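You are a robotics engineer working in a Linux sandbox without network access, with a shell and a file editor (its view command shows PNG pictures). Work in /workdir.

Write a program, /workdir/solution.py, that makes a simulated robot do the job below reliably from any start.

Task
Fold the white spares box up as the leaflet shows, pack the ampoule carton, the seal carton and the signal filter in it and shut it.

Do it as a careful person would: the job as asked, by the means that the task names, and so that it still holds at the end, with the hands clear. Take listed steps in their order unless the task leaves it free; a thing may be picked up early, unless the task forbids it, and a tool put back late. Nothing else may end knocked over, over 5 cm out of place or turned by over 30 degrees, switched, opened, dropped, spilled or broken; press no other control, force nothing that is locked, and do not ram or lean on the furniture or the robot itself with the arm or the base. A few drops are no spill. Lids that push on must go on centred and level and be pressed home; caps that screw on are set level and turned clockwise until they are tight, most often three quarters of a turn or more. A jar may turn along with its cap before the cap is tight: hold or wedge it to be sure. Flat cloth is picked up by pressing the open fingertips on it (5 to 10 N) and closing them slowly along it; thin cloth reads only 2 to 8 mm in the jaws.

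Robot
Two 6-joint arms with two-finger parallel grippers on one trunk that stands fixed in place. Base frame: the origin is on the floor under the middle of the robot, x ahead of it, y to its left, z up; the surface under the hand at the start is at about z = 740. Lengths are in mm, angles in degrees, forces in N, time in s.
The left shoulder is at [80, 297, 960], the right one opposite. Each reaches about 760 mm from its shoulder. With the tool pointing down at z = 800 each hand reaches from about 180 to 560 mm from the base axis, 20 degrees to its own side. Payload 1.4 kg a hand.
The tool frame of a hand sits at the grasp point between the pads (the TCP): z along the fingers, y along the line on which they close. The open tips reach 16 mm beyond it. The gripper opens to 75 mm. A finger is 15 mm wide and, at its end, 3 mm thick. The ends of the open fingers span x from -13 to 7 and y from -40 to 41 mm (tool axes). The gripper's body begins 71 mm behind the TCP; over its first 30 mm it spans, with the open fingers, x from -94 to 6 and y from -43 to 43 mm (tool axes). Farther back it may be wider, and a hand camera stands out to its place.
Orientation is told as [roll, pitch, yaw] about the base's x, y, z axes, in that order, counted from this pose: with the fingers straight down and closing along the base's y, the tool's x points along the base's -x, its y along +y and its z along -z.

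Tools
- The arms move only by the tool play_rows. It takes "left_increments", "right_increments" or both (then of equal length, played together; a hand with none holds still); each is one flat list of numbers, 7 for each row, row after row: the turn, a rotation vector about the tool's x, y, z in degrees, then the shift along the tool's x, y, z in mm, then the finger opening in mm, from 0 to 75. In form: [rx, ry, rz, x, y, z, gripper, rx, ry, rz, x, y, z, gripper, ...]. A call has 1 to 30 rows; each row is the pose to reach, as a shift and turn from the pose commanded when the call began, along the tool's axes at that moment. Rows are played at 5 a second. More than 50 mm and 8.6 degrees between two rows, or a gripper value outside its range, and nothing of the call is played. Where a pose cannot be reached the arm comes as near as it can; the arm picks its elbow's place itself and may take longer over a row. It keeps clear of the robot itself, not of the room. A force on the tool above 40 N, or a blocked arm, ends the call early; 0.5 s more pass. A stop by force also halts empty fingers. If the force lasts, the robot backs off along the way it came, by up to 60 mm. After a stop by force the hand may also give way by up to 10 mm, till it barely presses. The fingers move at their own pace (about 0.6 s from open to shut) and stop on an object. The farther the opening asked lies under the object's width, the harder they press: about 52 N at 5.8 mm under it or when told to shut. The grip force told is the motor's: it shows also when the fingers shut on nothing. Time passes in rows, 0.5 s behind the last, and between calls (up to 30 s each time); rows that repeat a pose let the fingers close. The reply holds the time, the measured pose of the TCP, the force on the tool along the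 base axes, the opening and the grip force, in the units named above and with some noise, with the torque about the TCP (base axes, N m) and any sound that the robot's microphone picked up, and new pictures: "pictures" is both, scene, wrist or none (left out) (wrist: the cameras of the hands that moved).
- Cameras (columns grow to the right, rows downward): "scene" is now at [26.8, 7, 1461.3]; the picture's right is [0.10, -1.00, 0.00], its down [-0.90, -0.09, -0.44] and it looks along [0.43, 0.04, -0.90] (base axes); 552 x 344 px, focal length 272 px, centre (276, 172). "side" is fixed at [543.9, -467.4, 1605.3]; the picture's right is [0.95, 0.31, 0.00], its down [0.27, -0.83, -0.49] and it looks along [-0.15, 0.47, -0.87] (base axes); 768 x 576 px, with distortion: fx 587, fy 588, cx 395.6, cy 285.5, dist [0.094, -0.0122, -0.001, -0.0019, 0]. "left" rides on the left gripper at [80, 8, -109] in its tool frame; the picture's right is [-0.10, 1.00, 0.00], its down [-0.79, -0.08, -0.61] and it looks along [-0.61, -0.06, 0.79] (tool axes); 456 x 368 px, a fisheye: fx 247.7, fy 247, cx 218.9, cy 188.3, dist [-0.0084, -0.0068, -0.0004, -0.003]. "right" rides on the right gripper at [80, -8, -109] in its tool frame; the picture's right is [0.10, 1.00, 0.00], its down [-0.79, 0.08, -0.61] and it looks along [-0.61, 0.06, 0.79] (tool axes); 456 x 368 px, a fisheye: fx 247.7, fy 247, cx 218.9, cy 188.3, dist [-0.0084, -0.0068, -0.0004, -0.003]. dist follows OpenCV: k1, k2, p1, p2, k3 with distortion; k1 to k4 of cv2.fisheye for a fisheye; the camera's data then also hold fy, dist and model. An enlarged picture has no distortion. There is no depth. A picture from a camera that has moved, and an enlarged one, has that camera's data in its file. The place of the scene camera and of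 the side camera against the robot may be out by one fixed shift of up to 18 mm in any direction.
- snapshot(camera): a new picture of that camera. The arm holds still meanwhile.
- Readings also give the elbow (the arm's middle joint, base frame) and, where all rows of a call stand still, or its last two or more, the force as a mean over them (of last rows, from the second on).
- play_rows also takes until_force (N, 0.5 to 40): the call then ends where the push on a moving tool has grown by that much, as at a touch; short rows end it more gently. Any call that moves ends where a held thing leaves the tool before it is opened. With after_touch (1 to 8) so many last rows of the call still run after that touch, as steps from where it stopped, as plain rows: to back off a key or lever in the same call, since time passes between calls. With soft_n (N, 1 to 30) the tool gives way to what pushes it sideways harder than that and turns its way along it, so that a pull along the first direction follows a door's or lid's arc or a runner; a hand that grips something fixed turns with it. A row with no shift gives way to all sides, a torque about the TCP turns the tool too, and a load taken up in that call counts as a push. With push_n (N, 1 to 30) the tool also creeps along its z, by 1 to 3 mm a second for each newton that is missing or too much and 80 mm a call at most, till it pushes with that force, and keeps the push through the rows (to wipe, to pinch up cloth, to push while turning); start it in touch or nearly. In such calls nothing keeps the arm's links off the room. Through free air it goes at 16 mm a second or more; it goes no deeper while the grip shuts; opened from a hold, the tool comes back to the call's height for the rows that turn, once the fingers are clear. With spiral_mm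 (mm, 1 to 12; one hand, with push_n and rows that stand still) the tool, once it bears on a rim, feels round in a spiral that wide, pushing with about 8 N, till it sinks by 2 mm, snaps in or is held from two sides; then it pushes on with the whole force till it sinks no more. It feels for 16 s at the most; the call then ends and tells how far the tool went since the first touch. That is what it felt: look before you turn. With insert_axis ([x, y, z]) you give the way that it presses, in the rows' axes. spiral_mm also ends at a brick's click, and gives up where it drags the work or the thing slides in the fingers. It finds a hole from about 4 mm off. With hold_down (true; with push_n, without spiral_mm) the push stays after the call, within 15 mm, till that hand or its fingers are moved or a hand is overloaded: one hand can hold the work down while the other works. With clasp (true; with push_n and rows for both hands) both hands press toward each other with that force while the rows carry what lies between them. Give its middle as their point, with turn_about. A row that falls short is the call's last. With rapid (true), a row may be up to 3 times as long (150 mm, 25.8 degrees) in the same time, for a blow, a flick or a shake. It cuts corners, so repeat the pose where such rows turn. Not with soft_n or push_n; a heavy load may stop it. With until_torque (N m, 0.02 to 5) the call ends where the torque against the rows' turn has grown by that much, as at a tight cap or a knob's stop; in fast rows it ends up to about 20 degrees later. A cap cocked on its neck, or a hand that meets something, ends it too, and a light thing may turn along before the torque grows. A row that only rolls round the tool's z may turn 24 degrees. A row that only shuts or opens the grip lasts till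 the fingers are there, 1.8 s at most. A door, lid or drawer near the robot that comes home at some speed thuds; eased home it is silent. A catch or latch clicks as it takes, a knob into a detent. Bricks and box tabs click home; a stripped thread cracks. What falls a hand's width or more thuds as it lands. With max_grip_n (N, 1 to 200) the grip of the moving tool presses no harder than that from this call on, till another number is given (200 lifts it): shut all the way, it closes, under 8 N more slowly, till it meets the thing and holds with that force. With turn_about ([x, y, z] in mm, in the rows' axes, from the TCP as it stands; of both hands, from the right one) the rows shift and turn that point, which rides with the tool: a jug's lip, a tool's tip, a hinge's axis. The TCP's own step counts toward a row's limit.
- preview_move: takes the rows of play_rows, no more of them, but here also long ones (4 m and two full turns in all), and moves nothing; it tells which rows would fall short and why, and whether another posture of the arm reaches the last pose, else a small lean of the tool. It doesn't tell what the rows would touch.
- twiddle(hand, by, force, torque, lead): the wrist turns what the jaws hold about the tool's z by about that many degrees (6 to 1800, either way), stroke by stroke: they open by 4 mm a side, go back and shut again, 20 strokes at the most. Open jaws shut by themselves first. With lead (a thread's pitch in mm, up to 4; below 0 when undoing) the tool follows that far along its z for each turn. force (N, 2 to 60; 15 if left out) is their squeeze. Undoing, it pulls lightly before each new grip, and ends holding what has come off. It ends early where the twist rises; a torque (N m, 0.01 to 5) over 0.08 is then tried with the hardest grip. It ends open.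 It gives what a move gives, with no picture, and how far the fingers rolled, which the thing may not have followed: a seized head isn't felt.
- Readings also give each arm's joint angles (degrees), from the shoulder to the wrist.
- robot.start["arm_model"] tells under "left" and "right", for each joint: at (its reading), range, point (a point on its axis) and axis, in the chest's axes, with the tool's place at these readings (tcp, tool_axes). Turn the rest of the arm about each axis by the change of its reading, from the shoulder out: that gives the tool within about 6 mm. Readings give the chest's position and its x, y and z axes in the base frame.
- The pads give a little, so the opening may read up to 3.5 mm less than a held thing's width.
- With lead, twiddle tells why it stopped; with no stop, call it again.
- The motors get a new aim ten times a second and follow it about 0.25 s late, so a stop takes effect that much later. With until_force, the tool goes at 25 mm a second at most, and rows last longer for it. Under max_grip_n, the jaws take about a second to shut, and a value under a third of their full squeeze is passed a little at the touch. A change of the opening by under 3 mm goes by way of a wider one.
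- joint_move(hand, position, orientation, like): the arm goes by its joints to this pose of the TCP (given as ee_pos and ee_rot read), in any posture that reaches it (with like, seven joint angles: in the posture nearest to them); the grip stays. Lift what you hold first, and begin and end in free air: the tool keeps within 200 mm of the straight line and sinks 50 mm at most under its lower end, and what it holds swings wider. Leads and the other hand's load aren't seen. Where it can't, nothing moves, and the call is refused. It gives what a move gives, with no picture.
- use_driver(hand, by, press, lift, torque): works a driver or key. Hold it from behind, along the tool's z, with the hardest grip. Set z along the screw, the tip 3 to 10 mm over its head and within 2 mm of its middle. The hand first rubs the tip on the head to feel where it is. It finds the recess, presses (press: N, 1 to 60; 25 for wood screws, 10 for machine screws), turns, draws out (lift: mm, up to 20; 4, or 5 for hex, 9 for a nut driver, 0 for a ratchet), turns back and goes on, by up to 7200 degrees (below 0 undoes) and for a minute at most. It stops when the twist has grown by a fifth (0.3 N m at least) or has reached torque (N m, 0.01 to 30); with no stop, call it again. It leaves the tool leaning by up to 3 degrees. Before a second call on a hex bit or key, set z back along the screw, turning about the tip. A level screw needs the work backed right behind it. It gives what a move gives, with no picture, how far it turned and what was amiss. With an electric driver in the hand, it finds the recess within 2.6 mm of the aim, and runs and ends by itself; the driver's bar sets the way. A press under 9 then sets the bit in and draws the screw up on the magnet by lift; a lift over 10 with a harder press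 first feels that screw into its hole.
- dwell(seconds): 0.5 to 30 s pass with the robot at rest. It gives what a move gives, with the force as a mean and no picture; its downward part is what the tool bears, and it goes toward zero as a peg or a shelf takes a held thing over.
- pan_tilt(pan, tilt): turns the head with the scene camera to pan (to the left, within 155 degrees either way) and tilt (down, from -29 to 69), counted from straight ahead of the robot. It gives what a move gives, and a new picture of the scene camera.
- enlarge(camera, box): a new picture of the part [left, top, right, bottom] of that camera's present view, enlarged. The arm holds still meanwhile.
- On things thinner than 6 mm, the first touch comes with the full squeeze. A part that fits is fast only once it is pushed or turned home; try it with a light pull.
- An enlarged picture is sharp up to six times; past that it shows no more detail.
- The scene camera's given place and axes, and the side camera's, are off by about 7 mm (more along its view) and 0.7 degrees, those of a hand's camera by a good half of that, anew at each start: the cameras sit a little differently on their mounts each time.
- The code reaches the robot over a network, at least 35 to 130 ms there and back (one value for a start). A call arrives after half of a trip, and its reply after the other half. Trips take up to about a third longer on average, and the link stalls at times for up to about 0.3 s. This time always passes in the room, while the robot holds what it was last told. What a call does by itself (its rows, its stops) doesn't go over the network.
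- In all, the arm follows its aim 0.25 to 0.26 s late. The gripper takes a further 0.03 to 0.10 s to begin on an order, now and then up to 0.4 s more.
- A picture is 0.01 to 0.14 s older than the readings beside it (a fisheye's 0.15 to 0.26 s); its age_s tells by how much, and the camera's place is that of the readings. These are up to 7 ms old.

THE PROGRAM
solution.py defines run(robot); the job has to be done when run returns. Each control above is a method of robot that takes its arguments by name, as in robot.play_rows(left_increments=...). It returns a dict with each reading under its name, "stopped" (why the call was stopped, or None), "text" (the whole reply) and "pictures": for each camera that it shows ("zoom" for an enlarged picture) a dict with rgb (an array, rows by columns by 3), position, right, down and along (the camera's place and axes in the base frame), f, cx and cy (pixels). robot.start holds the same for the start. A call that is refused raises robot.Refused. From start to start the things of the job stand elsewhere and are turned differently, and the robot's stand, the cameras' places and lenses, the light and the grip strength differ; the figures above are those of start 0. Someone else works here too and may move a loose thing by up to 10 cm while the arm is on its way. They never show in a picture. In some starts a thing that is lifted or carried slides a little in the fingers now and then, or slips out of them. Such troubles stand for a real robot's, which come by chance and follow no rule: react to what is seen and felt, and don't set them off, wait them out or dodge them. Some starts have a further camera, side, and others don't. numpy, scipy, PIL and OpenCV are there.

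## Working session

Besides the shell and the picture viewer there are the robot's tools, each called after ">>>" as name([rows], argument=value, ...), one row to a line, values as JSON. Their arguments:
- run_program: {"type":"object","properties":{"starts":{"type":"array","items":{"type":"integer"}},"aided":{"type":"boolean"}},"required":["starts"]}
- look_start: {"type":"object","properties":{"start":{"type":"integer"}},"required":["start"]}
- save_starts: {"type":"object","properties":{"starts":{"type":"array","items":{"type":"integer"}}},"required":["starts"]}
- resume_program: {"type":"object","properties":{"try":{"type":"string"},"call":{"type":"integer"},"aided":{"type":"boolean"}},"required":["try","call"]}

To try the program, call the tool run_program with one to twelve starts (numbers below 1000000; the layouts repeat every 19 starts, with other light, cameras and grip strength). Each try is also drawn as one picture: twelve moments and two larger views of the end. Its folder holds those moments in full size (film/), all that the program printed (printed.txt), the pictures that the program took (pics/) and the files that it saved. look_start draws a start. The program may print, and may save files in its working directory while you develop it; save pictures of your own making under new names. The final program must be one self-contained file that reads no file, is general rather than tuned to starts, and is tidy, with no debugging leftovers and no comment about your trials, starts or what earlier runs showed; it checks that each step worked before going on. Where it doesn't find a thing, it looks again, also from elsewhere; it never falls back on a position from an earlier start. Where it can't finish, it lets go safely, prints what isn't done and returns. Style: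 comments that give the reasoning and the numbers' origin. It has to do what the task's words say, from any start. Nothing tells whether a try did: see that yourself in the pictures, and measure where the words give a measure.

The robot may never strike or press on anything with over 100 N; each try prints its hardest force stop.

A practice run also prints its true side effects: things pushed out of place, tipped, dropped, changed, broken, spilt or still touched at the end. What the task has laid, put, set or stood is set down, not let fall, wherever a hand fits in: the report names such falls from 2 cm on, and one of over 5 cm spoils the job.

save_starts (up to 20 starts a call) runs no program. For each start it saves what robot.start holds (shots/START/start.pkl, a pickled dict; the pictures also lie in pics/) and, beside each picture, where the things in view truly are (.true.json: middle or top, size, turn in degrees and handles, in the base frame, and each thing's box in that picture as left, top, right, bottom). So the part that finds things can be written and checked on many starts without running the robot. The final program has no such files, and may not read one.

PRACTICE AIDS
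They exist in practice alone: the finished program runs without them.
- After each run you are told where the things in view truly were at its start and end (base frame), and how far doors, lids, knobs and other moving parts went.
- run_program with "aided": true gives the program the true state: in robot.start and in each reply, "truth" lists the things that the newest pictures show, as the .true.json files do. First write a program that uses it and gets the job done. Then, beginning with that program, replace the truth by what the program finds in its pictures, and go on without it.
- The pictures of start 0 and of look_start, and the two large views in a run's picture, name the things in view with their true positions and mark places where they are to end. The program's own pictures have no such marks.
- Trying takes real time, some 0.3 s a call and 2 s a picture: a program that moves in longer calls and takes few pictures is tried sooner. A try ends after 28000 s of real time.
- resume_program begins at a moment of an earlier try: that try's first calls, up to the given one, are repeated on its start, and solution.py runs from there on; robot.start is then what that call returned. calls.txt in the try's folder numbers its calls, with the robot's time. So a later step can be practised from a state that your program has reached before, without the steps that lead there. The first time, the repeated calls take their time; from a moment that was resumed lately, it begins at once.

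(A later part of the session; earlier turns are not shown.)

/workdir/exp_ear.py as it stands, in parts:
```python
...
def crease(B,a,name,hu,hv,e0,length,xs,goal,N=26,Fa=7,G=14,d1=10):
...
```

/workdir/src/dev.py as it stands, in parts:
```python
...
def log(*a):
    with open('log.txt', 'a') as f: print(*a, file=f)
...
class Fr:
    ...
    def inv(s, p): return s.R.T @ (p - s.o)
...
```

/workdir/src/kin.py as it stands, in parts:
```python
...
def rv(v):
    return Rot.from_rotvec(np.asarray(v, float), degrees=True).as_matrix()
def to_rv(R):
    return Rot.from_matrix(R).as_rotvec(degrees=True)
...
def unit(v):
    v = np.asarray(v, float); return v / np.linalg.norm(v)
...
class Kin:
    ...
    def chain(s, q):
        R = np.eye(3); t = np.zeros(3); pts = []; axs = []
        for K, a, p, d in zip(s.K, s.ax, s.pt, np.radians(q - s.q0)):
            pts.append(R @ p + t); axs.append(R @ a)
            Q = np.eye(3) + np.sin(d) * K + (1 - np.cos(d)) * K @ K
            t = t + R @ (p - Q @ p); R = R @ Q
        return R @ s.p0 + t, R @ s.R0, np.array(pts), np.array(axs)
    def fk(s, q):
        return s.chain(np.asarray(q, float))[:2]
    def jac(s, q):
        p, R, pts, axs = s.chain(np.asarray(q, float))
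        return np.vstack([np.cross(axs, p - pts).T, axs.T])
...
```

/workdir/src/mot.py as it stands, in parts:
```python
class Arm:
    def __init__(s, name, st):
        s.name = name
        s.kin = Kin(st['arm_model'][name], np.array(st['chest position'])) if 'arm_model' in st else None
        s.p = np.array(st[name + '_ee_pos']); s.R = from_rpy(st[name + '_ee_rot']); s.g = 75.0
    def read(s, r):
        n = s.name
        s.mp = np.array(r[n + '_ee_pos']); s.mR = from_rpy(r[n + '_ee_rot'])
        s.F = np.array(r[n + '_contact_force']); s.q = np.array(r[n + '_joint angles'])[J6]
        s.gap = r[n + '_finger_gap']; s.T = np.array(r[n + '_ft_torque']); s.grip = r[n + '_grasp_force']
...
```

View /workdir/pics/a.png

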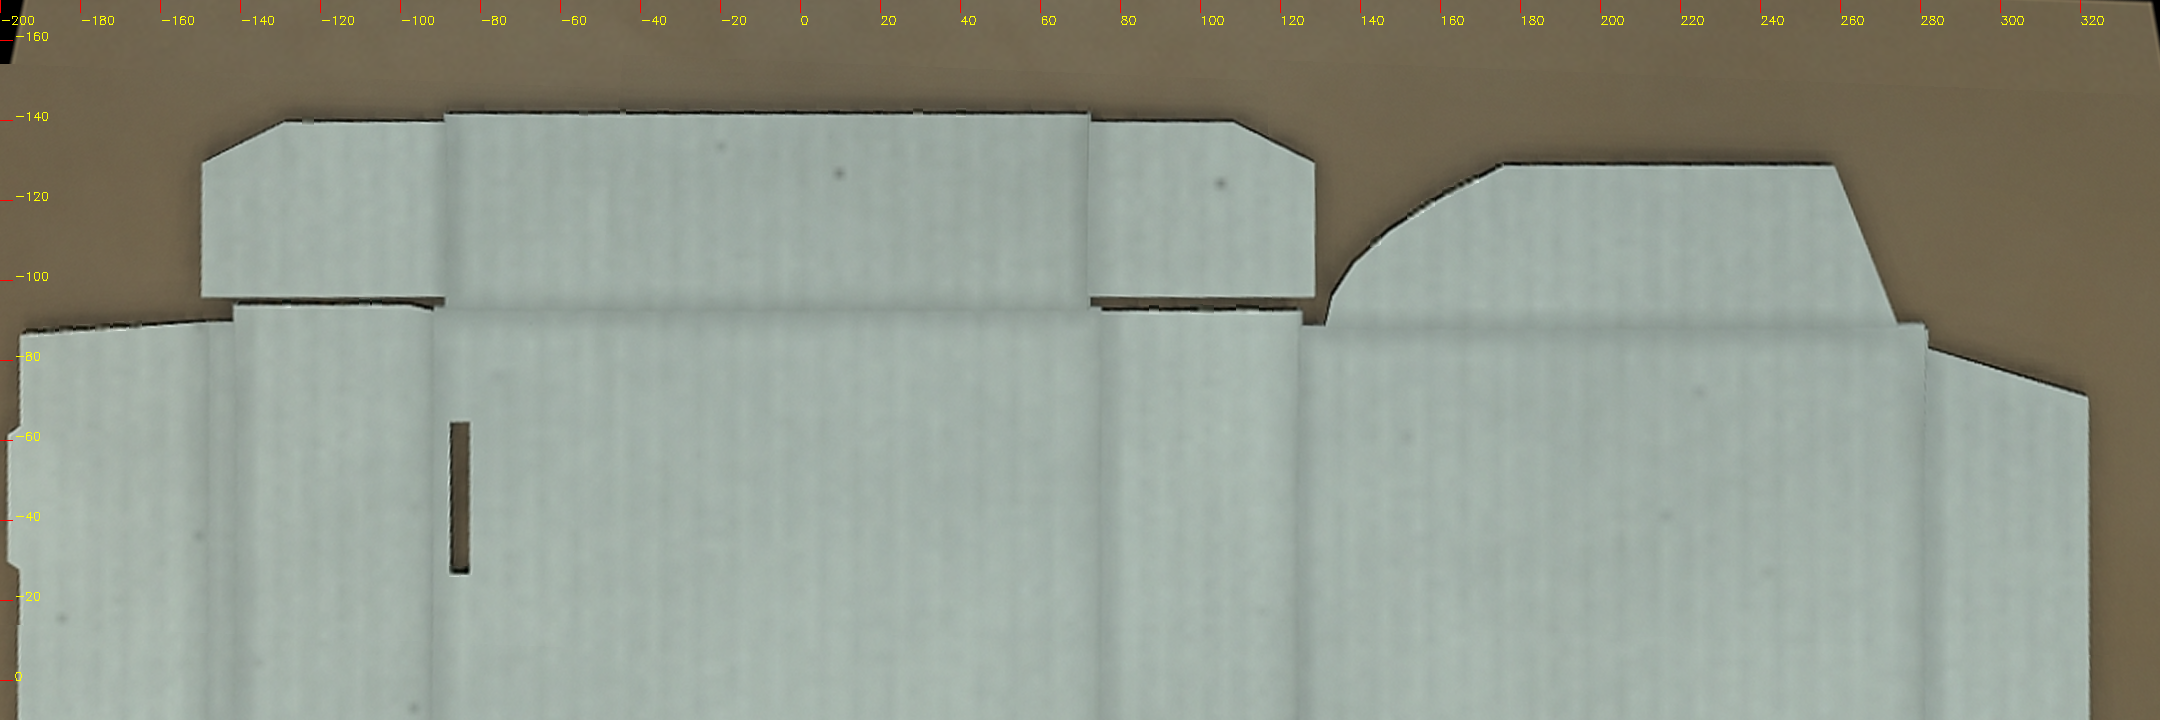

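```bash
cd /workdir; python3 - <<'E'
import pickle
for s in range(19):
    st=pickle.load(open(f'shots/{s}/start.pkl','rb')); P=st['pictures']
    print(s,[(k,p.get('model'),round(p['f']),p['rgb'].shape[:2]) for k,p in P.items() if k!='side'],'dist' in P['scene'],P['scene']['position'],st['head pan, tilt'],st['chest position'])
E
cat > src/box.py <<'E'


# ---------------------------------------------------------------- the box
# The blank in its own frame: u across, v from the front wall to the lid, w up from the card's middle plane.
# The outline was measured on rectified pictures of the flat blank.
TABLE, CARD = 740.0, 3.0


def both_halves(half):
    return half + [(-u, v) for u, v in half[::-1]]


def mirrored(points, su):
    return [(su * u, v) for u, v in points]


# name: (parent, a point of the crease, the way from the crease into the panel, outline)
PANELS = {
    'base': (None, (0, 0), (0, 1), both_halves([(101.5, -81.5), (101.5, -78), (101.5, 78), (101.5, 81.5)])),
    'front': ('base', (0, -81.5), (0, -1), both_halves([(101.5, -81.5), (103, -87), (103, -129.5), (99.5, -129.5)])),
    'top': ('front', (0, -129.5), (0, -1), both_halves([(99.5, -129.5), (99.5, -136.5)])),
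    'inner': ('top', (0, -136.5), (0, -1), both_halves([(99.5, -136.5), (96, -180.2), (72.5, -180.2), (71, -183.2),
                                                         (39, -183.2), (37.5, -180.2)])),
    'back': ('base', (0, 81.5), (0, 1), both_halves([(101.5, 81.5), (101.5, 129.5), (97.2, 129.5)])),
    'lid': ('back', (0, 129.5), (0, 1), both_halves([(97.2, 129.5), (97.2, 135.3), (97.2, 275.6), (97.2, 282.7), (92, 282.7)])),
    'flap': ('lid', (0, 282.7), (0, 1), both_halves([(92, 282.7), (80, 322.3)])),
}
for su, tag in ((-1, '-'), (1, '+')):
    PANELS['side' + tag] = ('base', (su * 101.5, 0), (su, 0), mirrored(
        [(101.5, -78), (104.5, -78), (148, -78), (149.5, -78), (149.5, 78), (148, 78), (104.5, 78), (101.5, 78)], su))
    PANELS['front ear' + tag] = ('side' + tag, (su * 126, -78), (0, -1), mirrored(
        [(104.5, -78), (104.5, -136.4), (137.5, -136.4), (148, -116), (148, -78)], su))
    PANELS['back ear' + tag] = ('side' + tag, (su * 126, 78), (0, 1), mirrored(
        [(104.5, 78), (104.5, 132.7), (137.5, 132.7), (148, 113), (148, 78)], su))
    PANELS['wing' + tag] = ('lid', (su * 97.2, 205), (su, 0), mirrored(
        [(97.2, 135.3), (104.5, 136.7), (113, 142.2), (121, 150.7), (129, 162.9), (137.2, 179), (137.2, 260), (97.2, 275.6)], su))
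SLOTS = [mirrored([(36.2, -76.7), (73.8, -76.7), (73.8, -71.9), (36.2, -71.9)], su) for su in (-1, 1)]
NAMES = list(PANELS)


def inside(outline, uv):
    """Which of the points lie within the outline (crossing number)."""
    a = np.array(outline, float)
    b = np.roll(a, -1, 0)
    u, v = uv[:, :1], uv[:, 1:2]
    with np.errstate(divide='ignore', invalid='ignore'):
        crossing = ((a[:, 1] > v) != (b[:, 1] > v)) & (u < a[:, 0] + (v - a[:, 1]) * (b[:, 0] - a[:, 0]) / (b[:, 1] - a[:, 1]))
    return crossing.sum(1) % 2 == 1


def edge_samples(step=4.0):
    """Points along all edges: panel, place, outward normal, and the panel beyond it (-1 at a cut edge)."""
    rows = []
    for i, (parent, _, _, outline) in enumerate(PANELS.values()):
        for loop, sign in [(outline, 1)] + [(slot, -1) for slot in SLOTS if parent is None]:
            a = np.array(loop, float)
            b = np.roll(a, -1, 0)
            sign *= np.sign(np.sum(a[:, 0] * b[:, 1] - a[:, 1] * b[:, 0]))
            for p, q in zip(a, b):
                n = int(np.linalg.norm(q - p) / step)
                if n == 0:
                    continue
                out = sign * unit([q[1] - p[1], p[0] - q[0]])
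                beyond = [j for j, other in enumerate(PANELS.values())
                          if j != i and inside(other[3], ((p + q) / 2 + 0.2 * out)[None])[0]]
                if not beyond or NAMES[beyond[0]] == parent:        # a crease is listed once, with its child panel
                    rows += [(i, *(p + (q - p) * (k + 0.5) / n), 0, *out, 0, beyond[0] if beyond else -1) for k in range(n)]
    rows = np.array(rows)
    return rows[:, 0].astype(int), rows[:, 1:4], rows[:, 4:7], rows[:, 7].astype(int)


EDGE_PANEL, EDGE_POINT, EDGE_OUT, EDGE_BEYOND = edge_samples()
# CARRIES[i, j]: panel i moves when crease j is folded.
CARRIES = np.eye(len(NAMES), dtype=bool)
for i, name in enumerate(NAMES[1:], 1):
    CARRIES[i] |= CARRIES[NAMES.index(PANELS[name][0])]


class Box:
    """Where the box is and how far each crease is folded. Called with (u, v, height), it gives that point."""

    def __init__(self, x, y, yaw, angles=None):
        self.o = np.array([x, y, TABLE], float)
        self.R = rv([0, 0, yaw])
        self.angle = dict(angles or dict.fromkeys(NAMES, 0.0))

    def __call__(self, u, v, h):
        return self.o + self.R @ np.array([u, v, h], float)

    @property
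    def yaw(self):
        return np.degrees(np.arctan2(self.R[1, 0], self.R[0, 0]))

    def local(self, p):
        return (p - self.o) @ self.R

    def copy(self, **angles):
        other = Box(0, 0, 0, {**self.angle, **angles})
        other.o, other.R = self.o.copy(), self.R.copy()
        return other

    def frames(self):
        """For each panel the turn and shift that take the flat blank to the room, and its crease's point and axis."""
        out = []
        for name, (parent, at, way, _) in PANELS.items():
            at, axis = np.array([*at, 0.0]), np.array([way[1], -way[0], 0.0])
            R, t = (self.R, self(0, 0, CARD / 2)) if parent is None else out[NAMES.index(parent)][:2]
            fold = rv(axis * self.angle[name])
            out.append((R @ fold, t + R @ (at - fold @ at), t + R @ at, R @ axis))
        return [np.array(column) for column in zip(*out)]

    def point(self, name, u, v, w=0.0):
        R, t, _, _ = self.frames()
        return R[NAMES.index(name)] @ [u, v, w] + t[NAMES.index(name)]
E
cat > src/see.py <<'E'


# ---------------------------------------------------------------- cameras and the fit of the box to a picture
class View:
    """A picture with its camera. The pose may be replaced by a better one."""

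    def __init__(self, picture):
        self.rgb = np.asarray(picture['rgb'])
        self.p = np.array(picture['position'], float)
        self.R = Rot.from_matrix(np.column_stack([picture[k] for k in ('right', 'down', 'along')])).as_matrix()
        self.f = np.array([picture['f'], picture.get('fy', picture['f'])], float)
        self.c = np.array([picture['cx'], picture['cy']]) - 0.5          # to indices of pixel centres
        self.fisheye = picture['dist'] if picture.get('model') == 'fisheye' else None
        # White card against brown table and brown flutes shows best in blue; the logarithm takes the light's level out.
        blue = self.rgb[..., 2].astype(np.float32)
        self.level = np.log(blue + 0.1 * np.percentile(blue, 90) + 1).astype(np.float32)
        self.hidden = np.zeros(blue.shape, np.uint8)

    def project(self, P):
        d = (P - self.p) @ self.R
        if self.fisheye is None:
            return self.c + self.f * d[..., :2] / np.maximum(d[..., 2:], 1e-3)
        r = np.linalg.norm(d[..., :2], axis=-1, keepdims=True) + 1e-9
        t = np.minimum(np.arctan2(r, d[..., 2:]), 1.3)
        return self.c + self.f * d[..., :2] / r * t * (1 + sum(k * t ** (2 * i + 2) for i, k in enumerate(self.fisheye)))

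    def ray(self, pixel):
        xy = (np.asarray(pixel, float) - self.c) / self.f
        if self.fisheye is not None:
            r = t = np.linalg.norm(xy, axis=-1, keepdims=True) + 1e-9
            for _ in range(6):
                t = r / (1 + sum(k * t ** (2 * i + 2) for i, k in enumerate(self.fisheye)))
            xy = xy / r * np.tan(np.minimum(t, 1.4))
        d = np.concatenate([xy, np.ones_like(xy[..., :1])], -1) @ self.R.T
        return d / np.linalg.norm(d, axis=-1, keepdims=True)

    def on_level(self, pixel, z):
        d = self.ray(pixel)
        return self.p + d * (z - self.p[2]) / np.minimum(d[..., 2:], -1e-3)

    def shows(self, pixel, margin=3):
        h, w = self.hidden.shape
        x, y = np.round(pixel).astype(int).T
        within = (x >= margin) & (x < w - margin) & (y >= margin) & (y < h - margin)
        return within & (self.hidden[y.clip(0, h - 1), x.clip(0, w - 1)] == 0)

    def hide(self, points, margin=0):
        """Mark what the convex hull of these points covers."""
        points = points[(points - self.p) @ self.R[:, 2] > 5]
        if len(points) > 2:
            hull = cv2.convexHull(self.project(points).clip(-3000, 3000).astype(np.int32))
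            cv2.fillConvexPoly(self.hidden, hull, 1)
            cv2.polylines(self.hidden, [hull], True, 1, 2 * margin + 1)


def sample(image, pixel):
    pixel = np.asarray(pixel, np.float32)
    flat = pixel.reshape(pixel.shape[0], -1, 2)
    return cv2.remap(image, flat[..., 0], flat[..., 1], cv2.INTER_LINEAR,
                     borderMode=cv2.BORDER_REPLICATE).reshape(pixel.shape[:-1] + image.shape[2:])


def first_panel(frames, eye, P):
    """How far along each line from the eye through P the first panel lies (1 is at P; inf if there is none)."""
    nearest = np.full(len(P), np.inf)
    for R, t, (parent, _, _, outline) in zip(frames[0], frames[1], PANELS.values()):
        e, d = (eye - t) @ R, (P - eye) @ R
        with np.errstate(divide='ignore', invalid='ignore'):
            for w in (-CARD / 2, CARD / 2):
                s = (w - e[2]) / d[:, 2]
                uv = e[:2] + s[:, None] * d[:, :2]
                hit = (s > 0) & (s < nearest) & (uv >= np.min(outline, 0)).all(1) & (uv <= np.max(outline, 0)).all(1)
                if hit.any():
                    hit[hit] = inside(outline, uv[hit])
                    for slot in SLOTS if parent is None else []:
                        hit[hit] = ~inside(slot, uv[hit])
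                    nearest[hit] = s[hit]
    return nearest


def visible_edges(view, box, only=None):
    """Where the picture should step from white to darker: panel, point, direction of the edge and way to the dark."""
    frames = box.frames()
    pick = np.ones(len(EDGE_PANEL), bool) if only is None else CARRIES[EDGE_PANEL, NAMES.index(only)]
    panel, beyond = EDGE_PANEL[pick], EDGE_BEYOND[pick]
    R = frames[0][panel]
    P = np.einsum('nij,nj->ni', R, EDGE_POINT[pick]) + frames[1][panel]
    out, normal = np.einsum('nij,nj->ni', R, EDGE_OUT[pick]), R[:, :, 2]
    along = np.cross(normal, out)
    to_eye = view.p - P
    distance = np.linalg.norm(to_eye, axis=1)
    across = np.cross(along, to_eye)
    across /= np.linalg.norm(across, axis=1, keepdims=True)
    across *= np.sign(np.sum(across * out, 1) + 1e-9)[:, None]
    face = normal * np.sign(np.sum(normal * to_eye, 1))[:, None] * CARD / 2
    cut = beyond < 0
    # The brown cut face counts once it is most of a pixel wide.
    flutes = cut & (np.sum(out * to_eye, 1) / distance * CARD * view.f[0] / distance > 0.8)
    # A crease is an outline where both its panels lie to one side of the line of sight.
    into_parent = np.einsum('nij,nj->ni', frames[0][beyond], EDGE_OUT[pick])
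    rim = ~cut & (np.sum(into_parent * across, 1) < -0.1)
    near = np.where(cut[:, None], P + face, P + across * CARD / 2)
    seen = first_panel(frames, view.p, near + 0.3 * across) > 1 - 4 / distance
    clear = np.isinf(first_panel(frames, view.p, near + 1.2 * across))
    use = seen & (flutes | (clear & (cut | rim)))
    # The far border of a cut face shows too where white card lies behind it.
    far = P - face
    behind = first_panel(frames, view.p, far + 1.2 * across)
    use_far = seen & flutes & (behind > 1) & np.isfinite(behind)
    panel, P = np.r_[panel[use], panel[use_far]], np.r_[near[use], far[use_far]]
    along, dark = np.r_[along[use], along[use_far]], np.r_[across[use], -across[use_far]]
    pixel = view.project(P)
    tangent = view.project(P + 0.1 * along) - pixel
    n = np.column_stack([-tangent[:, 1], tangent[:, 0]]) / (np.linalg.norm(tangent, axis=1, keepdims=True) + 1e-12)
    n *= np.sign(np.sum((view.project(P + 0.1 * dark) - pixel) * n, 1))[:, None]
    ok = view.shows(pixel) & ((P - view.p) @ view.R[:, 2] > 20)
    return panel[ok], P[ok], pixel[ok], n[ok], frames


def steps(view, pixel, n, reach):
    """The fall in brightness along each normal, every half pixel from -reach to reach, averaged over 5 pixels of edge."""
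    s = np.arange(-reach - 1, reach + 1.1, 0.5)
    line = pixel[:, None] + s[:, None] * n[:, None]
    tangent = np.column_stack([-n[:, 1], n[:, 0]])[:, None]
    level = sum(sample(view.level, line + k * tangent) for k in (-2, 0, 2)) / 3
    return s[2:-2], level[:, :-4] - level[:, 4:]


STEP = 0.13      # least fall of the log brightness, over 2 pixels, that counts as an edge; grain gives about 0.03


def support(view, box, only=None, reach=1.5):
    """How many of the edge points that should show do show, and how many should."""
    _, _, pixel, n, _ = visible_edges(view, box, only)
    if len(pixel) == 0:
        return 0.0, 0
    return float(np.clip(steps(view, pixel, n, reach)[1].max(1) / STEP - 0.5, 0, 1).sum()), len(pixel)


def fit(view, box, camera=(0, 0), place=(0, 0), tilt=(0, 0), folds={}, reaches=(6, 4, 3, 2, 2)):
    """Move the camera, the box and its creases till the model's edges lie on the picture's.

    The arguments tell how far each may be out (mm, degrees); 0 holds it. View and box are changed in place.
    Returns the information matrix of the camera's pose, and the standard error of each crease.
    """
    sigma = np.array([camera[0]] * 3 + [camera[1]] * 3 + [place[0], place[0], tilt[0], tilt[1], tilt[1], place[1]]
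                     + [folds.get(name, 0) for name in NAMES], float)
    free = sigma > 0
    prior = np.diag(sigma[free] ** -2.0)
    moved, H = np.zeros(len(sigma)), np.zeros((len(sigma), len(sigma)))
    for reach in reaches:
        panel, P, pixel, n, frames = visible_edges(view, box)
        if len(P) == 0:
            break
        s, fall = steps(view, pixel, n, reach)
        peak = (fall[:, 1:-1] >= fall[:, :-2]) & (fall[:, 1:-1] > fall[:, 2:]) & (fall[:, 1:-1] > STEP)
        k = np.argmax(peak * np.minimum(fall[:, 1:-1], 0.5) * np.exp(-0.5 * (s[1:-1] / reach) ** 2), 1) + 1
        a, b, c = (fall[np.arange(len(k)), k + j] for j in (-1, 0, 1))
        offset = s[k] + 0.25 * (a - c) / np.minimum(a - 2 * b + c, -1e-6)
        offset = np.where(peak.any(1), offset, 0)
        found = peak.any(1) & view.shows(pixel + offset[:, None] * n)
        slope = np.column_stack([np.sum((view.project(P + 0.1 * e) - pixel) * n, 1) / 0.1 for e in np.eye(3)])
        J = np.column_stack([-slope, -np.radians(np.cross(P - view.p, slope)), slope, np.radians(np.cross(P - box.o, slope)),
                             np.radians(np.einsum('nji,ji->nj', np.cross(P[:, None] - frames[2], slope[:, None]), frames[3]))
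                             * CARRIES[panel]])
        step = np.zeros(len(sigma))
        for scale in (reach, reach / 2, max(reach / 4, 0.5), max(reach / 6, 0.5)):
            # Neighbouring points share their errors, so each counts as one good to only a pixel and a half.
            weight = found / (1 + ((offset - J @ step) / scale) ** 2) ** 2 / 1.5 ** 2
            H = J.T @ (J * weight[:, None])
            step[free] = np.linalg.solve(H[np.ix_(free, free)] + prior, (J.T @ (weight * offset))[free] - prior @ moved[free])
        moved += step
        view.p, view.R = view.p + step[:3], rv(step[3:6]) @ view.R
        box.o, box.R = box.o + step[6:9], rv(step[9:12]) @ box.R
        for name, turn in zip(NAMES, step[12:]):
            box.angle[name] += turn
    error = np.zeros(len(sigma))
    error[free] = np.sqrt(np.diag(np.linalg.inv(H[np.ix_(free, free)] + prior)))
    return H[:6, :6], dict(zip(NAMES, error[12:]))


def aim(view, box, spread):
    """Turn the camera, by up to spread degrees, to where the most edges agree: the start for fit."""
    _, P, _, n, _ = visible_edges(view, box)
    smooth = cv2.GaussianBlur(view.level, (0, 0), 2.0)
    fall = -np.dstack([cv2.Sobel(smooth, cv2.CV_32F, 1, 0), cv2.Sobel(smooth, cv2.CV_32F, 0, 1)]) / 8
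    fall *= (view.hidden == 0)[..., None] / np.maximum(np.linalg.norm(fall, axis=2, keepdims=True), 0.04)
    start, best = view.R, (-1, view.R)
    grid = np.arange(-spread, spread + 0.1, 0.8)
    shifts = np.stack(np.meshgrid(grid, grid), -1).reshape(-1, 2)
    for roll in np.arange(-spread, spread + 0.1, 2.0):
        turns = start @ Rot.from_rotvec(np.c_[shifts, np.full(len(shifts), roll)], degrees=True).as_matrix()
        pixel = view.project(view.p + (P[::2] - view.p) @ turns @ start.T)
        score = (np.sum(sample(fall, pixel) * n[::2], -1).clip(0) ** 2).sum(1)
        best = max(best, (score.max(), turns[score.argmax()]), key=lambda b: b[0])
    view.R = best[1]
E
cat > lib.py <<'E'
import cv2,pickle,sys,glob,time
import os; os.chdir('/workdir')
for f in ['kin','box','see']+os.environ.get('SRC','').split(): exec(compile(open(f'src/{f}.py').read(),f,'exec'))
np.set_printoptions(precision=2,suppress=True,linewidth=200)
def draw(view,box,S=2):
    im=view.rgb[...,::-1].copy(); im[view.hidden>0]=im[view.hidden>0]//2+np.uint8([40,0,0])
    im=cv2.resize(im,None,fx=S,fy=S,interpolation=cv2.INTER_CUBIC)
    _,_,px,n,_=visible_edges(view,box)
    if len(px):
        ok=steps(view,px,n,1)[1].max(1)>STEP
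        for p,o in zip(px,ok): cv2.circle(im,tuple(np.round(((p+.5)*S-.5)*16).astype(int).tolist()),16,(0,200,0) if o else (0,0,255),-1,cv2.LINE_AA,4)
    return im
def sheet(ims,cols,name='pics/a.png'):
    h=max(i.shape[0] for i in ims); w=max(i.shape[1] for i in ims)
    ims=[np.pad(i,((0,h-i.shape[0]),(0,w-i.shape[1]),(0,0))) for i in ims]
    while len(ims)%cols: ims.append(ims[0]*0)
    cv2.imwrite(name,np.vstack([np.hstack(ims[i:i+cols]) for i in range(0,len(ims),cols)]))
E
cat > t.py <<'E'
exec(open('lib.py').read())
D=pickle.load(open('runs/030_start16/cal.pkl','rb'))['out']
box=Box(379,-60,-2); ims=[]
def mask(v,d):
    T=lambda P:d['mp']+np.array(P,float)@d['mR'].T; g=d['gap']/2
    for s in (-1,1):
        v.hide(T([(x,s*y,z) for x,y,z in [(6,g,16),(6,g+3,16),(-7,g,16),(-7,g+3,16),(6,g,-70),(6,g+28,-70),(-94,g,-60),(-94,g+28,-70)]]),10)
    v.hide(T([(x,y,z) for x in (8,-30,-94) for y in (-62,62) for z in (-62,-100)]),10)
for i in (1,8,13,14,17,36):
    d=D[i]; v=View(d['pic']); t=time.time()
    if 'arm' in d: mask(v,d); aim(v,box,7)
    p0,R0=v.p,View(d['pic']).R
    fit(v,box,camera=(30,5),reaches=(20,14,10,6,4,3,2,2))
    print(i,v.p-p0,to_rv(v.R@R0.T),support(v,box),time.time()-t); ims.append(draw(v,box,1.5))
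sheet(ims,3)
E
python3 t.py
```

```text
0 [('scene', None, 272, (344, 552)), ('right', 'fisheye', 248, (368, 456)), ('left', 'fisheye', 248, (368, 456))] False [  26.8    7.  1461.3] [5.5, 64.2] [0.0, 0.0, 959.9]
1 [('scene', None, 253, (344, 552)), ('right', 'fisheye', 248, (368, 456)), ('left', 'fisheye', 248, (368, 456))] False [  25.8   12.1 1461.1] [9.6, 64.4] [0.1, 0.1, 959.9]
2 [('scene', None, 247, (344, 552)), ('right', 'fisheye', 248, (368, 456)), ('left', 'fisheye', 248, (368, 456))] False [  31.5   15.  1466.2] [11.0, 60.5] [0.1, -0.1, 959.9]
3 [('scene', None, 251, (344, 552)), ('right', 'fisheye', 248, (368, 456)), ('left', 'fisheye', 248, (368, 456))] False [  17.5   20.9 1456.8] [18.2, 67.9] [0.1, 0.1, 960.0]
4 [('scene', None, 223, (344, 552)), ('right', 'fisheye', 248, (368, 456)), ('left', 'fisheye', 248, (368, 456))] False [  38.8   -6.6 1472. ] [-4.4, 56.4] [0.2, 0.1, 960.1]
5 [('scene', None, 270, (344, 552)), ('right', 'fisheye', 248, (368, 456)), ('left', 'fisheye', 248, (368, 456))] False [  28.1    1.6 1462.1] [1.2, 63.6] [-0.0, -0.1, 959.9]
6 [('scene', None, 212, (344, 552)), ('right', 'fisheye', 248, (368, 456)), ('left', 'fisheye', 248, (368, 456))] False [  35.    12.3 1468.9] [8.6, 58.5] [-0.1, -0.1, 960.0]
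7 [('scene', None, 266, (344, 552)), ('right', 'fisheye', 248, (368, 456)), ('left', 'fisheye', 248, (368, 456))] False [  14.9   23.9 1455.8] [21.4, 68.8] [-0.0, -0.1, 960.0]
8 [('scene', None, 216, (344, 552)), ('right', 'fisheye', 248, (368, 456)), ('left', 'fisheye', 248, (368, 456))] False [  27.1   -5.8 1461.4] [-4.5, 64.1] [0.1, 0.0, 960.0]
9 [('scene', None, 260, (344, 552)), ('right', 'fisheye', 248, (368, 456)), ('left', 'fisheye', 248, (368, 456))] False [  31.1   -3.7 1464.6] [-2.8, 61.6] [0.0, 0.1, 960.0]
10 [('scene', None, 214, (344, 552)), ('right', 'fisheye', 248, (368, 456)), ('left', 'fisheye', 248, (368, 456))] False [  32.7   -4.8 1466.1] [-3.5, 60.5] [0.1, -0.0, 959.9]
11 [('scene', None, 232, (344, 552)), ('right', 'fisheye', 248, (368, 456)), ('left', 'fisheye', 248, (368, 456))] False [  28.6  -15.9 1463.9] [-12.1, 62.2] [-0.1, 0.0, 960.2]
12 [('scene', None, 231, (344, 552)), ('right', 'fisheye', 248, (368, 456)), ('left', 'fisheye', 248, (368, 456))] False [  19.     6.5 1455.8] [5.7, 68.8] [0.0, -0.3, 959.9]
13 [('scene', None, 280, (344, 552)), ('right', 'fisheye', 248, (368, 456)), ('left', 'fisheye', 248, (368, 456))] False [  30.7    9.4 1464.7] [6.9, 61.6] [-0.1, -0.1, 959.8]
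14 [('scene', None, 220, (344, 552)), ('right', 'fisheye', 248, (368, 456)), ('left', 'fisheye', 248, (368, 456))] False [  28.6   -3.  1462.6] [-2.3, 63.2] [-0.1, 0.0, 959.9]
15 [('scene', None, 259, (344, 552)), ('right', 'fisheye', 248, (368, 456)), ('left', 'fisheye', 248, (368, 456))] False [  32.1   -1.5 1465.5] [-1.1, 61.0] [-0.0, -0.1, 960.0]
16 [('scene', None, 272, (344, 552)), ('right', 'fisheye', 248, (368, 456)), ('left', 'fisheye', 248, (368, 456))] False [  35.3   -6.1 1468.6] [-4.3, 58.8] [-0.0, 0.1, 960.1]
17 [('scene', None, 229, (344, 552)), ('right', 'fisheye', 248, (368, 456)), ('left', 'fisheye', 248, (368, 456))] False [  25.6   -9.5 1460.7] [-7.6, 64.7] [-0.2, -0.0, 960.1]
18 [('scene', None, 210, (344, 552)), ('right', 'fisheye', 248, (368, 456)), ('left', 'fisheye', 248, (368, 456))] False [  33.3  -14.5 1467.7] [-10.3, 59.4] [-0.1, -0.2, 960.0]
1 [ -8.33   0.29 -25.02] [ 0.49 -0.56  0.17] (488.0, 488) 0.12419962882995605
8 [ 2.11 14.94  5.54] [-0.58  2.39 -3.97] (154.0, 164) 0.15944933891296387
13 [ 6.92 12.99  4.91] [-1.29  2.01 -3.4 ] (246.0, 246) 0.18008995056152344
14 [ 9.11 15.93  1.16] [ 1.03  1.65 -4.25] (258.8980712890625, 259) 0.17891359329223633
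17 [-0.83  9.09  9.31] [-2.64 -0.17 -2.59] (260.5198974609375, 262) 0.16875433921813965
36 [-1.66 -0.84  9.88] [ 2.32  1.81 -3.97] (100.37599182128906, 130) 0.14522647857666016
```

View /workdir/pics/a.png

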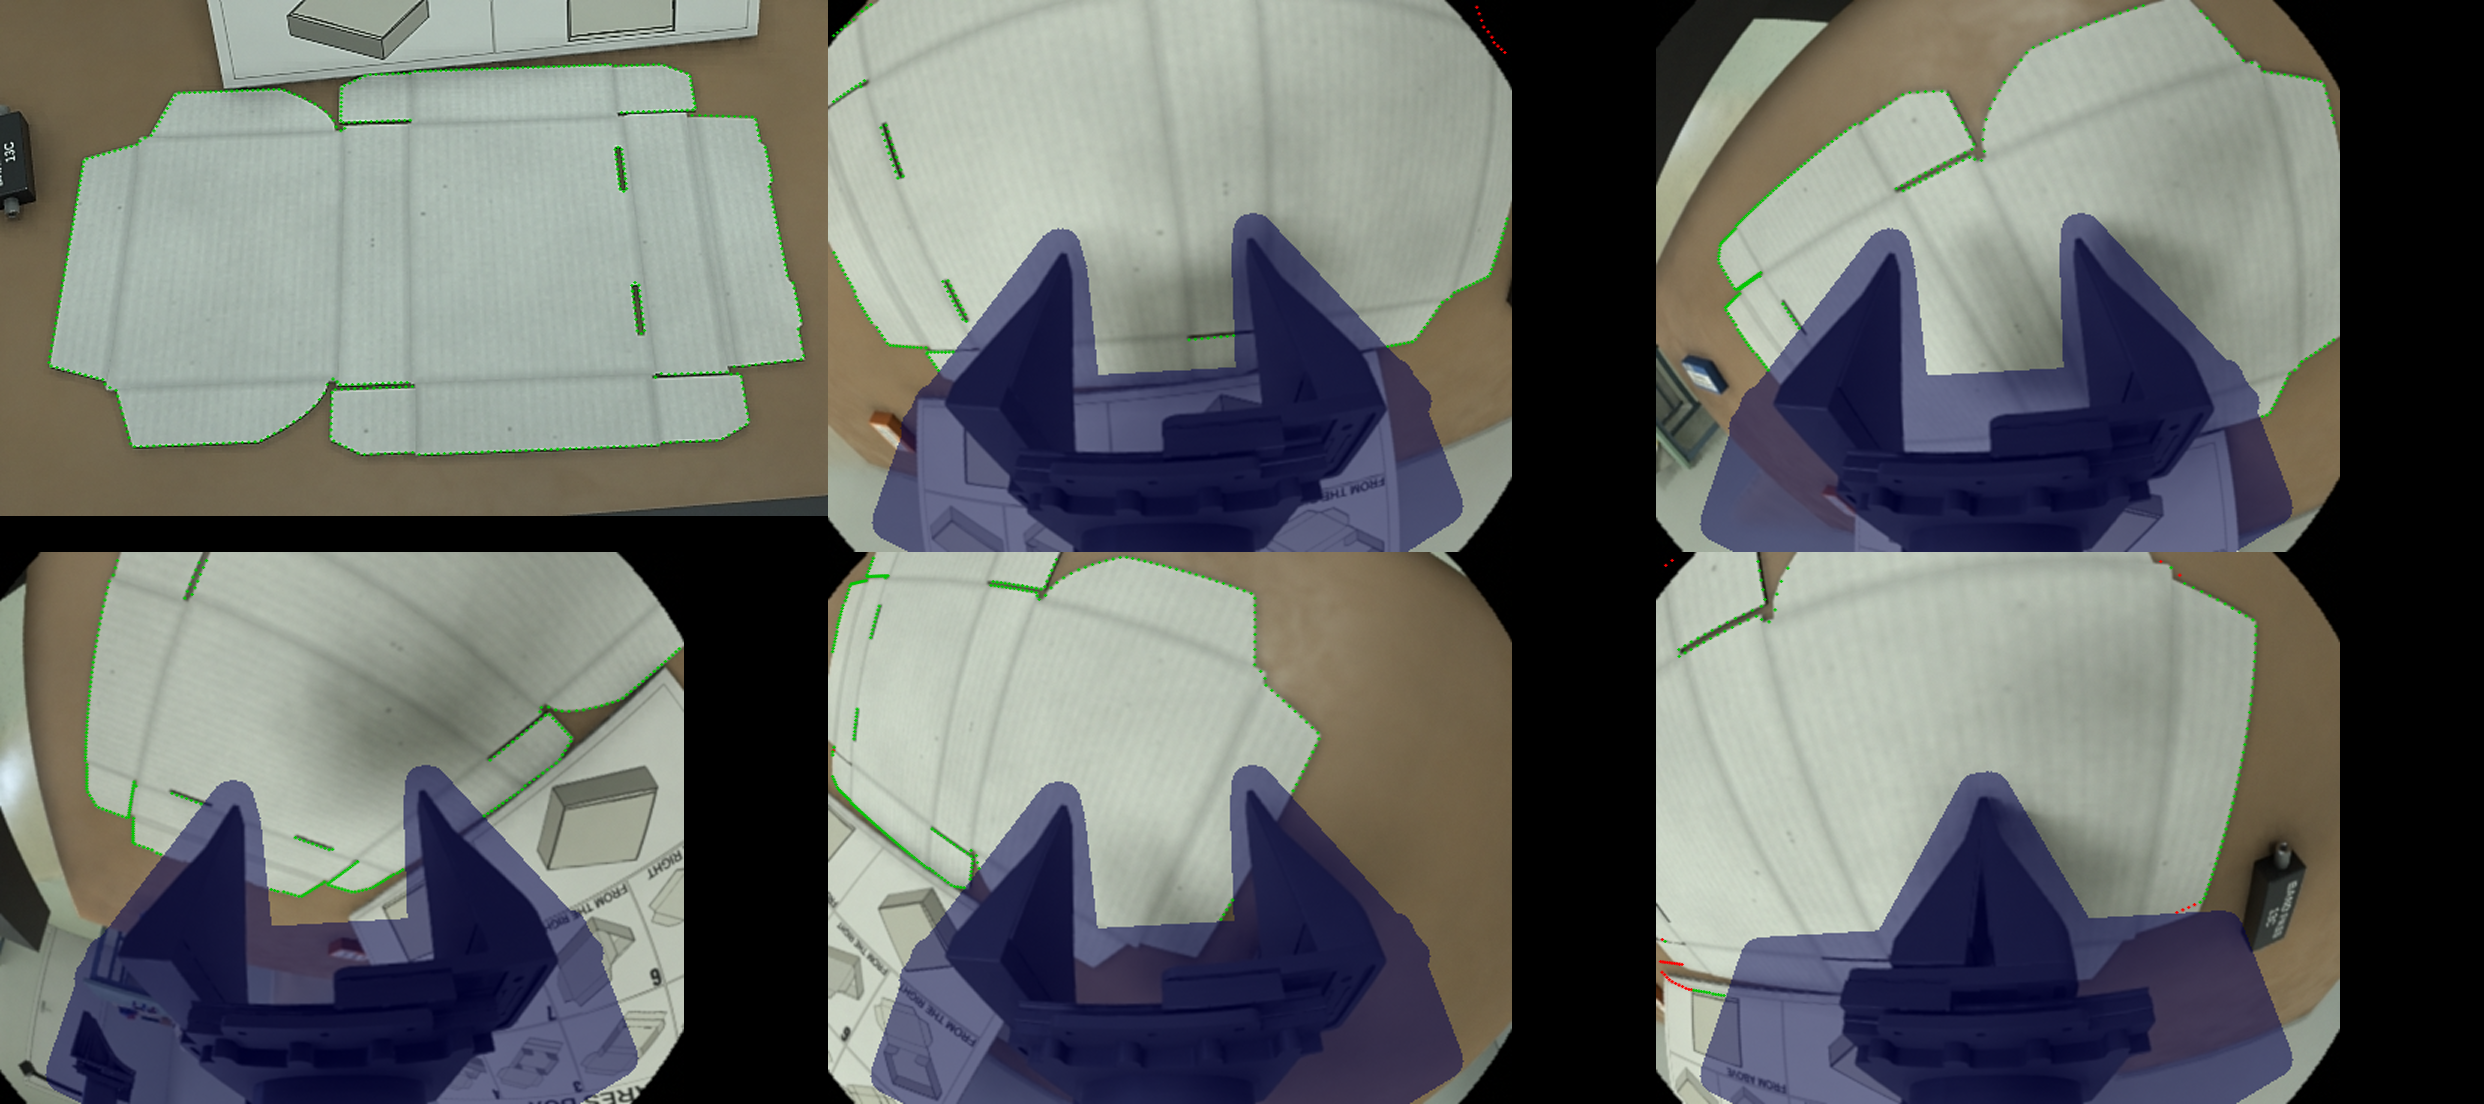

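```bash
cd /workdir; python3 - <<'E'
s=open('src/see.py').read()
s=s.replace("""        self.hidden = np.zeros(blue.shape, np.uint8)
""","""        self.hidden = np.zeros(blue.shape, np.uint8)
        if self.fisheye is not None:                                      # the lens is black beyond 56 degrees
            rows, columns = np.indices(blue.shape)
            self.hidden[np.hypot(columns - self.c[0], rows - self.c[1]) > 0.96 * self.f[0]] = 1
""")
open('src/see.py','w').write(s)
E
cat > t.py <<'E'
exec(open('lib.py').read())
from scipy.optimize import least_squares
def mask(v,d):
    T=lambda P:d['mp']+np.array(P,float)@d['mR'].T; g=d['gap']/2
    for s in (-1,1):
        v.hide(T([(x,s*y,z) for x,y,z in [(6,g,16),(6,g+3,16),(-7,g,16),(-7,g+3,16),(6,g,-70),(6,g+22,-70),(-94,g,-60),(-94,g+22,-70)]]),9)
    v.hide(T([(x,y,z) for x in (6,-30,-94) for y in (-46,46) for z in (-71,-100)]),9)
res={}
for st,b in ((16,(379,-60,-2)),(6,(373,-38,-3)),(12,(413,0,9))):
    Z=pickle.load(open(f'runs/030_start{st}/cal.pkl','rb')); box=Box(*b); out=[]
    for i,d in enumerate(Z['out']):
        if d['tag'] not in('free','low','load'): continue
        best=None
        for k in range(4):
            v=View(d['pic']); mask(v,d); p0,R0=v.p,v.R
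            if k==0: aim(v,box,7)
            else:
                if len(out)<k: continue
                o=out[-k]; v.p=v.p+o['p']-o['p0']; v.R=o['R']@o['R0'].T@v.R; aim(v,box,3)
            H,_=fit(v,box,camera=(30,5),reaches=(20,14,10,6,4,3,2,2)); s=support(v,box,reach=.5)
            if best is None or s[0]/s[1]>best[0]: best=(s[0]/s[1],v,H,s)
            if best[0]>.97: break
        _,v,H,s=best
        out.append(dict({k:x for k,x in d.items() if k!='pic'},p0=p0,R0=R0,p=v.p,R=v.R,H=H,s=s,i=i))
    res[st]=(out,Z['start'])
    print(st,np.array([o['s'][0]/o['s'][1] for o in out]))
pickle.dump(res,open('pics/poses.pkl','wb'))
E
python3 t.py
```

```text
16 [0.97 1.   1.   1.   0.99 0.99 0.94 0.99 1.   1.   1.   0.99 1.   0.98 0.99 0.99 1.   1.   0.96 1.   0.98 1.   1.   1.   0.99 1.   1.   1.   0.98 0.98 0.98 1.   1.   1.   0.97 0.97 0.98 0.94 0.98
 0.98 0.98 0.99 0.95 0.98 0.96 0.96 0.99 0.98 1.   0.95 0.98 0.98 0.98 0.96 0.97 0.97 1.   0.95 0.93 0.99 0.99 0.99 0.99 0.99 0.99 0.98 0.96 0.97 0.98 0.99 0.99]
6 [0.98 0.99 1.   1.   1.   1.   0.9  0.99 1.   0.99 1.   0.99 1.   1.   0.99 0.99 1.   0.99 1.   1.   0.98 0.95 0.96 0.97 0.98 0.99 1.   1.   0.98 0.96 0.96 1.   1.   1.   0.97 0.99 0.99 0.98 0.99
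 1.   1.   1.   0.99 0.93 1.   0.99 1.   1.   0.99 1.   1.   1.   0.99 1.   0.96 1.   0.99 1.   1.   0.99 0.97 0.98 0.99 0.99 0.98 0.99 0.99 0.99]
12 [0.98 1.   1.   1.   1.   1.   0.94 0.99 1.   1.   1.   1.   1.   1.   1.   0.99 1.   1.   1.   1.   1.   1.   0.99 0.99 1.   1.   0.99 0.99 0.99 0.99 0.99 1.   1.   1.   1.   0.99 0.99 1.   0.98
 0.99 0.99 0.99 0.98 1.   0.99 0.97 0.94 0.99 0.92 0.99 0.99 1.   1.   0.99 0.92 0.98 0.99 1.   1.   0.91 0.95 0.95 0.98 0.98 0.99 1.   0.99 0.99]
```

```bash
cd /workdir; cat > t2.py <<'E'
exec(open('lib.py').read())
from scipy.optimize import least_squares
res=pickle.load(open('pics/poses.pkl','rb'))
def grav(kin,q):
    p,R,pts,axs=kin.chain(q); m=[(1,(pts[1]+pts[2])/2,1.5),(2,(pts[2]+pts[3])/2,1.2),(3,pts[4],.6),(5,p+R@[-30,0,-100],.9)]
    return np.array([sum(-np.cross(axs[j],c-pts[j])[2]*w*9.81/1000 for k,c,w in m if k>=j) for j in range(6)])
def run(st,arm,use,tags=('free','low'),show=False):
    out,S=res[st]; kin=Kin(S['arm_model'][arm],np.array(S['chest position'])); O=[o for o in out if o['arm']==arm and o['tag'] in tags and o['s'][1]>60]
    for o in O:
        o['tg']=grav(kin,o['q']); J=kin.jac(o['q']); o['te']=J[:3].T@o['F']/1000+J[3:].T@o['T'] if o['tag']=='load' else np.zeros(6); o['fk']=kin.fk(o['q'])
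        w,V=np.linalg.eigh(np.linalg.inv(np.linalg.inv(o['H'])*.25+np.diag([.5]*3+[.1]*3)**2)); o['W']=(V*np.sqrt(w)).T
    blocks=dict(off=[4]*6,Gt=[20]*3,Gr=[1]*3,Mt=[15]*3,Mr=[1]*3,flex=[.5]*6,ext=[.5]*6,gain=[.03]*6,back=[.5]*6,sin=[1]*12)
    sig=np.concatenate([blocks[k] for k in use]); idx={}; n=0
    for k in use: idx[k]=slice(n,n+len(blocks[k])); n+=len(blocks[k])
    def err(x):
        g=lambda k: x[idx[k]] if k in idx else np.zeros(len(blocks[k])); E=[]
        for o in O:
            q=o['q']; d=g('off')+g('flex')*o['tg']+g('ext')*o['te']+g('gain')*(q-[0,45,60,60,90,0])+g('back')*np.tanh((o['tg']+o['te'])/.1)+g('sin')[:6]*np.sin(np.radians(q)*2)+g('sin')[6:]*np.cos(np.radians(q)*2)
            p1,R1=kin.fk(q+d); p0,R0=o['fk']; Q=rv(g('Gr'))@R1@R0.T
            tp=o['mp']+p1-p0; tp=tp+g('Gt')+np.cross(np.radians(g('Gr')),tp-[370,0,740]); tR=Q@o['mR']
            cp=tp+tR@(o['mR'].T@(o['p0']-o['mp'])+g('Mt')); cR=tR@rv(g('Mr'))@o['mR'].T@o['R0']
            E.append(np.r_[o['p']-cp,to_rv(o['R']@cR.T)])
        return np.array(E)
    r=least_squares(lambda x:np.r_[np.concatenate([o['W']@e for o,e in zip(O,err(x))]),x/sig],np.zeros(n),loss='soft_l1',f_scale=2)
    E=err(r.x); tip=np.array([e[:3]+np.cross(np.radians(e[3:]),o['mp']-o['p0']) for e,o in zip(E,O)])
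    print(st,arm,'+'.join(use[4:]),'cost %.0f'%r.cost,'tip mad',1.48*np.median(abs(tip),0),'rot mad',1.48*np.median(abs(E[:,3:]),0))
    if show:
        print('    ',{k:r.x[idx[k]] for k in use})
    return O,E,tip
if __name__=='__main__':
  b=['off','Gt','Mt','Mr']
  for st in res:
    for arm in ('left','right'):
        for use in (b,b+['Gr','flex'],b+['Gr','flex','back'],b+['Gr','flex','back','gain'],b+['Gr','flex','back','gain','sin']): run(st,arm,use,show=use[-1]=='back')
E
python3 t2.py | sed 's/array//g'
```

```text
16 left  cost 196 tip mad [1.2  1.02 1.25] rot mad [0.31 0.33 0.25]
16 left Gr+flex cost 98 tip mad [0.7  0.92 0.54] rot mad [0.1  0.18 0.19]
16 left Gr+flex+back cost 97 tip mad [0.69 0.9  0.52] rot mad [0.12 0.2  0.21]
     {'off': ([-0.4 ,  1.17, -0.15,  1.44, -2.07, -4.05]), 'Gt': ([13.42, -0.37,  6.39]), 'Mt': ([ 5.24,  1.6 , -3.8 ]), 'Mr': ([ 0.48, -0.02,  0.13]), 'Gr': ([-0.03, -1.24,  0.05]), 'flex': ([ 0.  ,  0.  ,  0.09,  0.42,  0.81, -0.01]), 'back': ([-0.  ,  0.02, -0.  ,  0.04,  0.09, -0.01])}
16 left Gr+flex+back+gain cost 93 tip mad [0.58 0.82 0.48] rot mad [0.12 0.17 0.19]
16 left Gr+flex+back+gain+sin cost 85 tip mad [0.58 0.93 0.44] rot mad [0.12 0.15 0.19]
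16 right  cost 191 tip mad [1.   1.69 1.2 ] rot mad [0.2  0.24 0.22]
16 right Gr+flex cost 137 tip mad [0.76 1.31 1.06] rot mad [0.17 0.25 0.17]
16 right Gr+flex+back cost 132 tip mad [0.68 1.25 1.08] rot mad [0.15 0.23 0.16]
     {'off': ([ 0.3 , -0.43, -0.2 , -5.67,  0.43, -1.86]), 'Gt': ([-19.63,   1.89,   4.3 ]), 'Mt': ([-1.74,  1.09, -0.52]), 'Mr': ([-0.11,  0.57, -0.1 ]), 'Gr': ([ 0.12, -0.85, -0.07]), 'flex': ([-0.  ,  0.05,  0.11,  0.08,  0.47, -0.01]), 'back': ([-0.  , -0.01, -0.  ,  0.16,  0.12, -0.07])}
16 right Gr+flex+back+gain cost 102 tip mad [0.89 0.78 0.73] rot mad [0.16 0.16 0.14]
16 right Gr+flex+back+gain+sin cost 98 tip mad [0.78 0.65 0.73] rot mad [0.15 0.17 0.12]
6 left  cost 182 tip mad [1.03 0.95 1.37] rot mad [0.27 0.21 0.18]
6 left Gr+flex cost 90 tip mad [0.83 0.78 0.63] rot mad [0.14 0.24 0.19]
6 left Gr+flex+back cost 89 tip mad [0.83 0.79 0.65] rot mad [0.16 0.21 0.19]
     {'off': ([-0.11,  1.03, -0.41, -0.09, -1.78, -2.74]), 'Gt': ([7.65, 1.44, 4.79]), 'Mt': ([-2.5 ,  3.72,  2.76]), 'Mr': ([-0.11,  0.05,  0.17]), 'Gr': ([ 0.07, -1.02,  0.05]), 'flex': ([-0.  , -0.  ,  0.12,  0.35,  0.82,  0.  ]), 'back': ([-0.  ,  0.02, -0.01,  0.06,  0.04,  0.08])}
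6 left Gr+flex+back+gain cost 83 tip mad [0.67 0.85 0.65] rot mad [0.16 0.19 0.15]
6 left Gr+flex+back+gain+sin cost 79 tip mad [0.7  0.73 0.43] rot mad [0.17 0.19 0.12]
6 right  cost 167 tip mad [0.96 1.47 0.9 ] rot mad [0.24 0.4  0.21]
6 right Gr+flex cost 77 tip mad [0.84 0.97 0.6 ] rot mad [0.13 0.22 0.09]
6 right Gr+flex+back cost 77 tip mad [0.8  0.96 0.63] rot mad [0.12 0.2  0.09]
     {'off': ([-0.64, -0.78,  0.53,  0.11, -1.66,  1.15]), 'Gt': ([ 2.14,  0.31, -0.15]), 'Mt': ([-3.43, -1.9 ,  4.04]), 'Mr': ([0.12, 0.72, 0.22]), 'Gr': ([-0.22, -0.74,  0.  ]), 'flex': ([ 0.  ,  0.07, -0.01,  0.67,  0.65, -0.01]), 'back': ([ 0.  , -0.01,  0.01,  0.02,  0.11, -0.  ])}
6 right Gr+flex+back+gain cost 69 tip mad [0.77 0.88 0.64] rot mad [0.12 0.22 0.1 ]
6 right Gr+flex+back+gain+sin cost 64 tip mad [0.62 0.77 0.74] rot mad [0.11 0.23 0.09]
12 left  cost 264 tip mad [1.38 0.84 2.03] rot mad [0.38 0.31 0.16]
12 left Gr+flex cost 107 tip mad [0.63 0.98 0.66] rot mad [0.16 0.24 0.17]
12 left Gr+flex+back cost 106 tip mad [0.6  0.99 0.64] rot mad [0.13 0.25 0.18]
     {'off': ([ 0.  ,  1.13, -0.21,  0.34, -0.92,  2.59]), 'Gt': ([11.13,  1.86,  7.78]), 'Mt': ([-0.29, -2.04,  0.52]), 'Mr': ([-0.4 , -0.42, -0.15]), 'Gr': ([ 0.04, -1.5 ,  0.11]), 'flex': ([-0.  ,  0.  ,  0.18,  0.26,  1.04, -0.01]), 'back': ([ 0.  ,  0.02, -0.  ,  0.07,  0.05, -0.09])}
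12 left Gr+flex+back+gain cost 100 tip mad [0.63 0.84 0.55] rot mad [0.14 0.22 0.18]
12 left Gr+flex+back+gain+sin cost 94 tip mad [0.61 1.   0.46] rot mad [0.16 0.21 0.18]
12 right  cost 165 tip mad [1.23 1.5  1.32] rot mad [0.28 0.31 0.17]
12 right Gr+flex cost 91 tip mad [0.67 0.92 1.01] rot mad [0.12 0.25 0.18]
12 right Gr+flex+back cost 90 tip mad [0.64 0.91 1.01] rot mad [0.11 0.25 0.17]
     {'off': ([-0.78, -0.46, -0.19,  2.13, -0.79,  0.39]), 'Gt': ([11.56, -0.21, -1.27]), 'Mt': ([-3.24,  0.24, -4.87]), 'Mr': ([0.42, 0.06, 0.03]), 'Gr': ([-0.2, -1. ,  0.1]), 'flex': ([ 0.  ,  0.05,  0.13,  0.63,  0.14, -0.02]), 'back': ([ 0.  , -0.01, -0.  ,  0.03,  0.09, -0.11])}
12 right Gr+flex+back+gain cost 81 tip mad [0.52 0.83 0.8 ] rot mad [0.16 0.19 0.16]
12 right Gr+flex+back+gain+sin cost 77 tip mad [0.52 0.75 0.82] rot mad [0.16 0.18 0.18]
```

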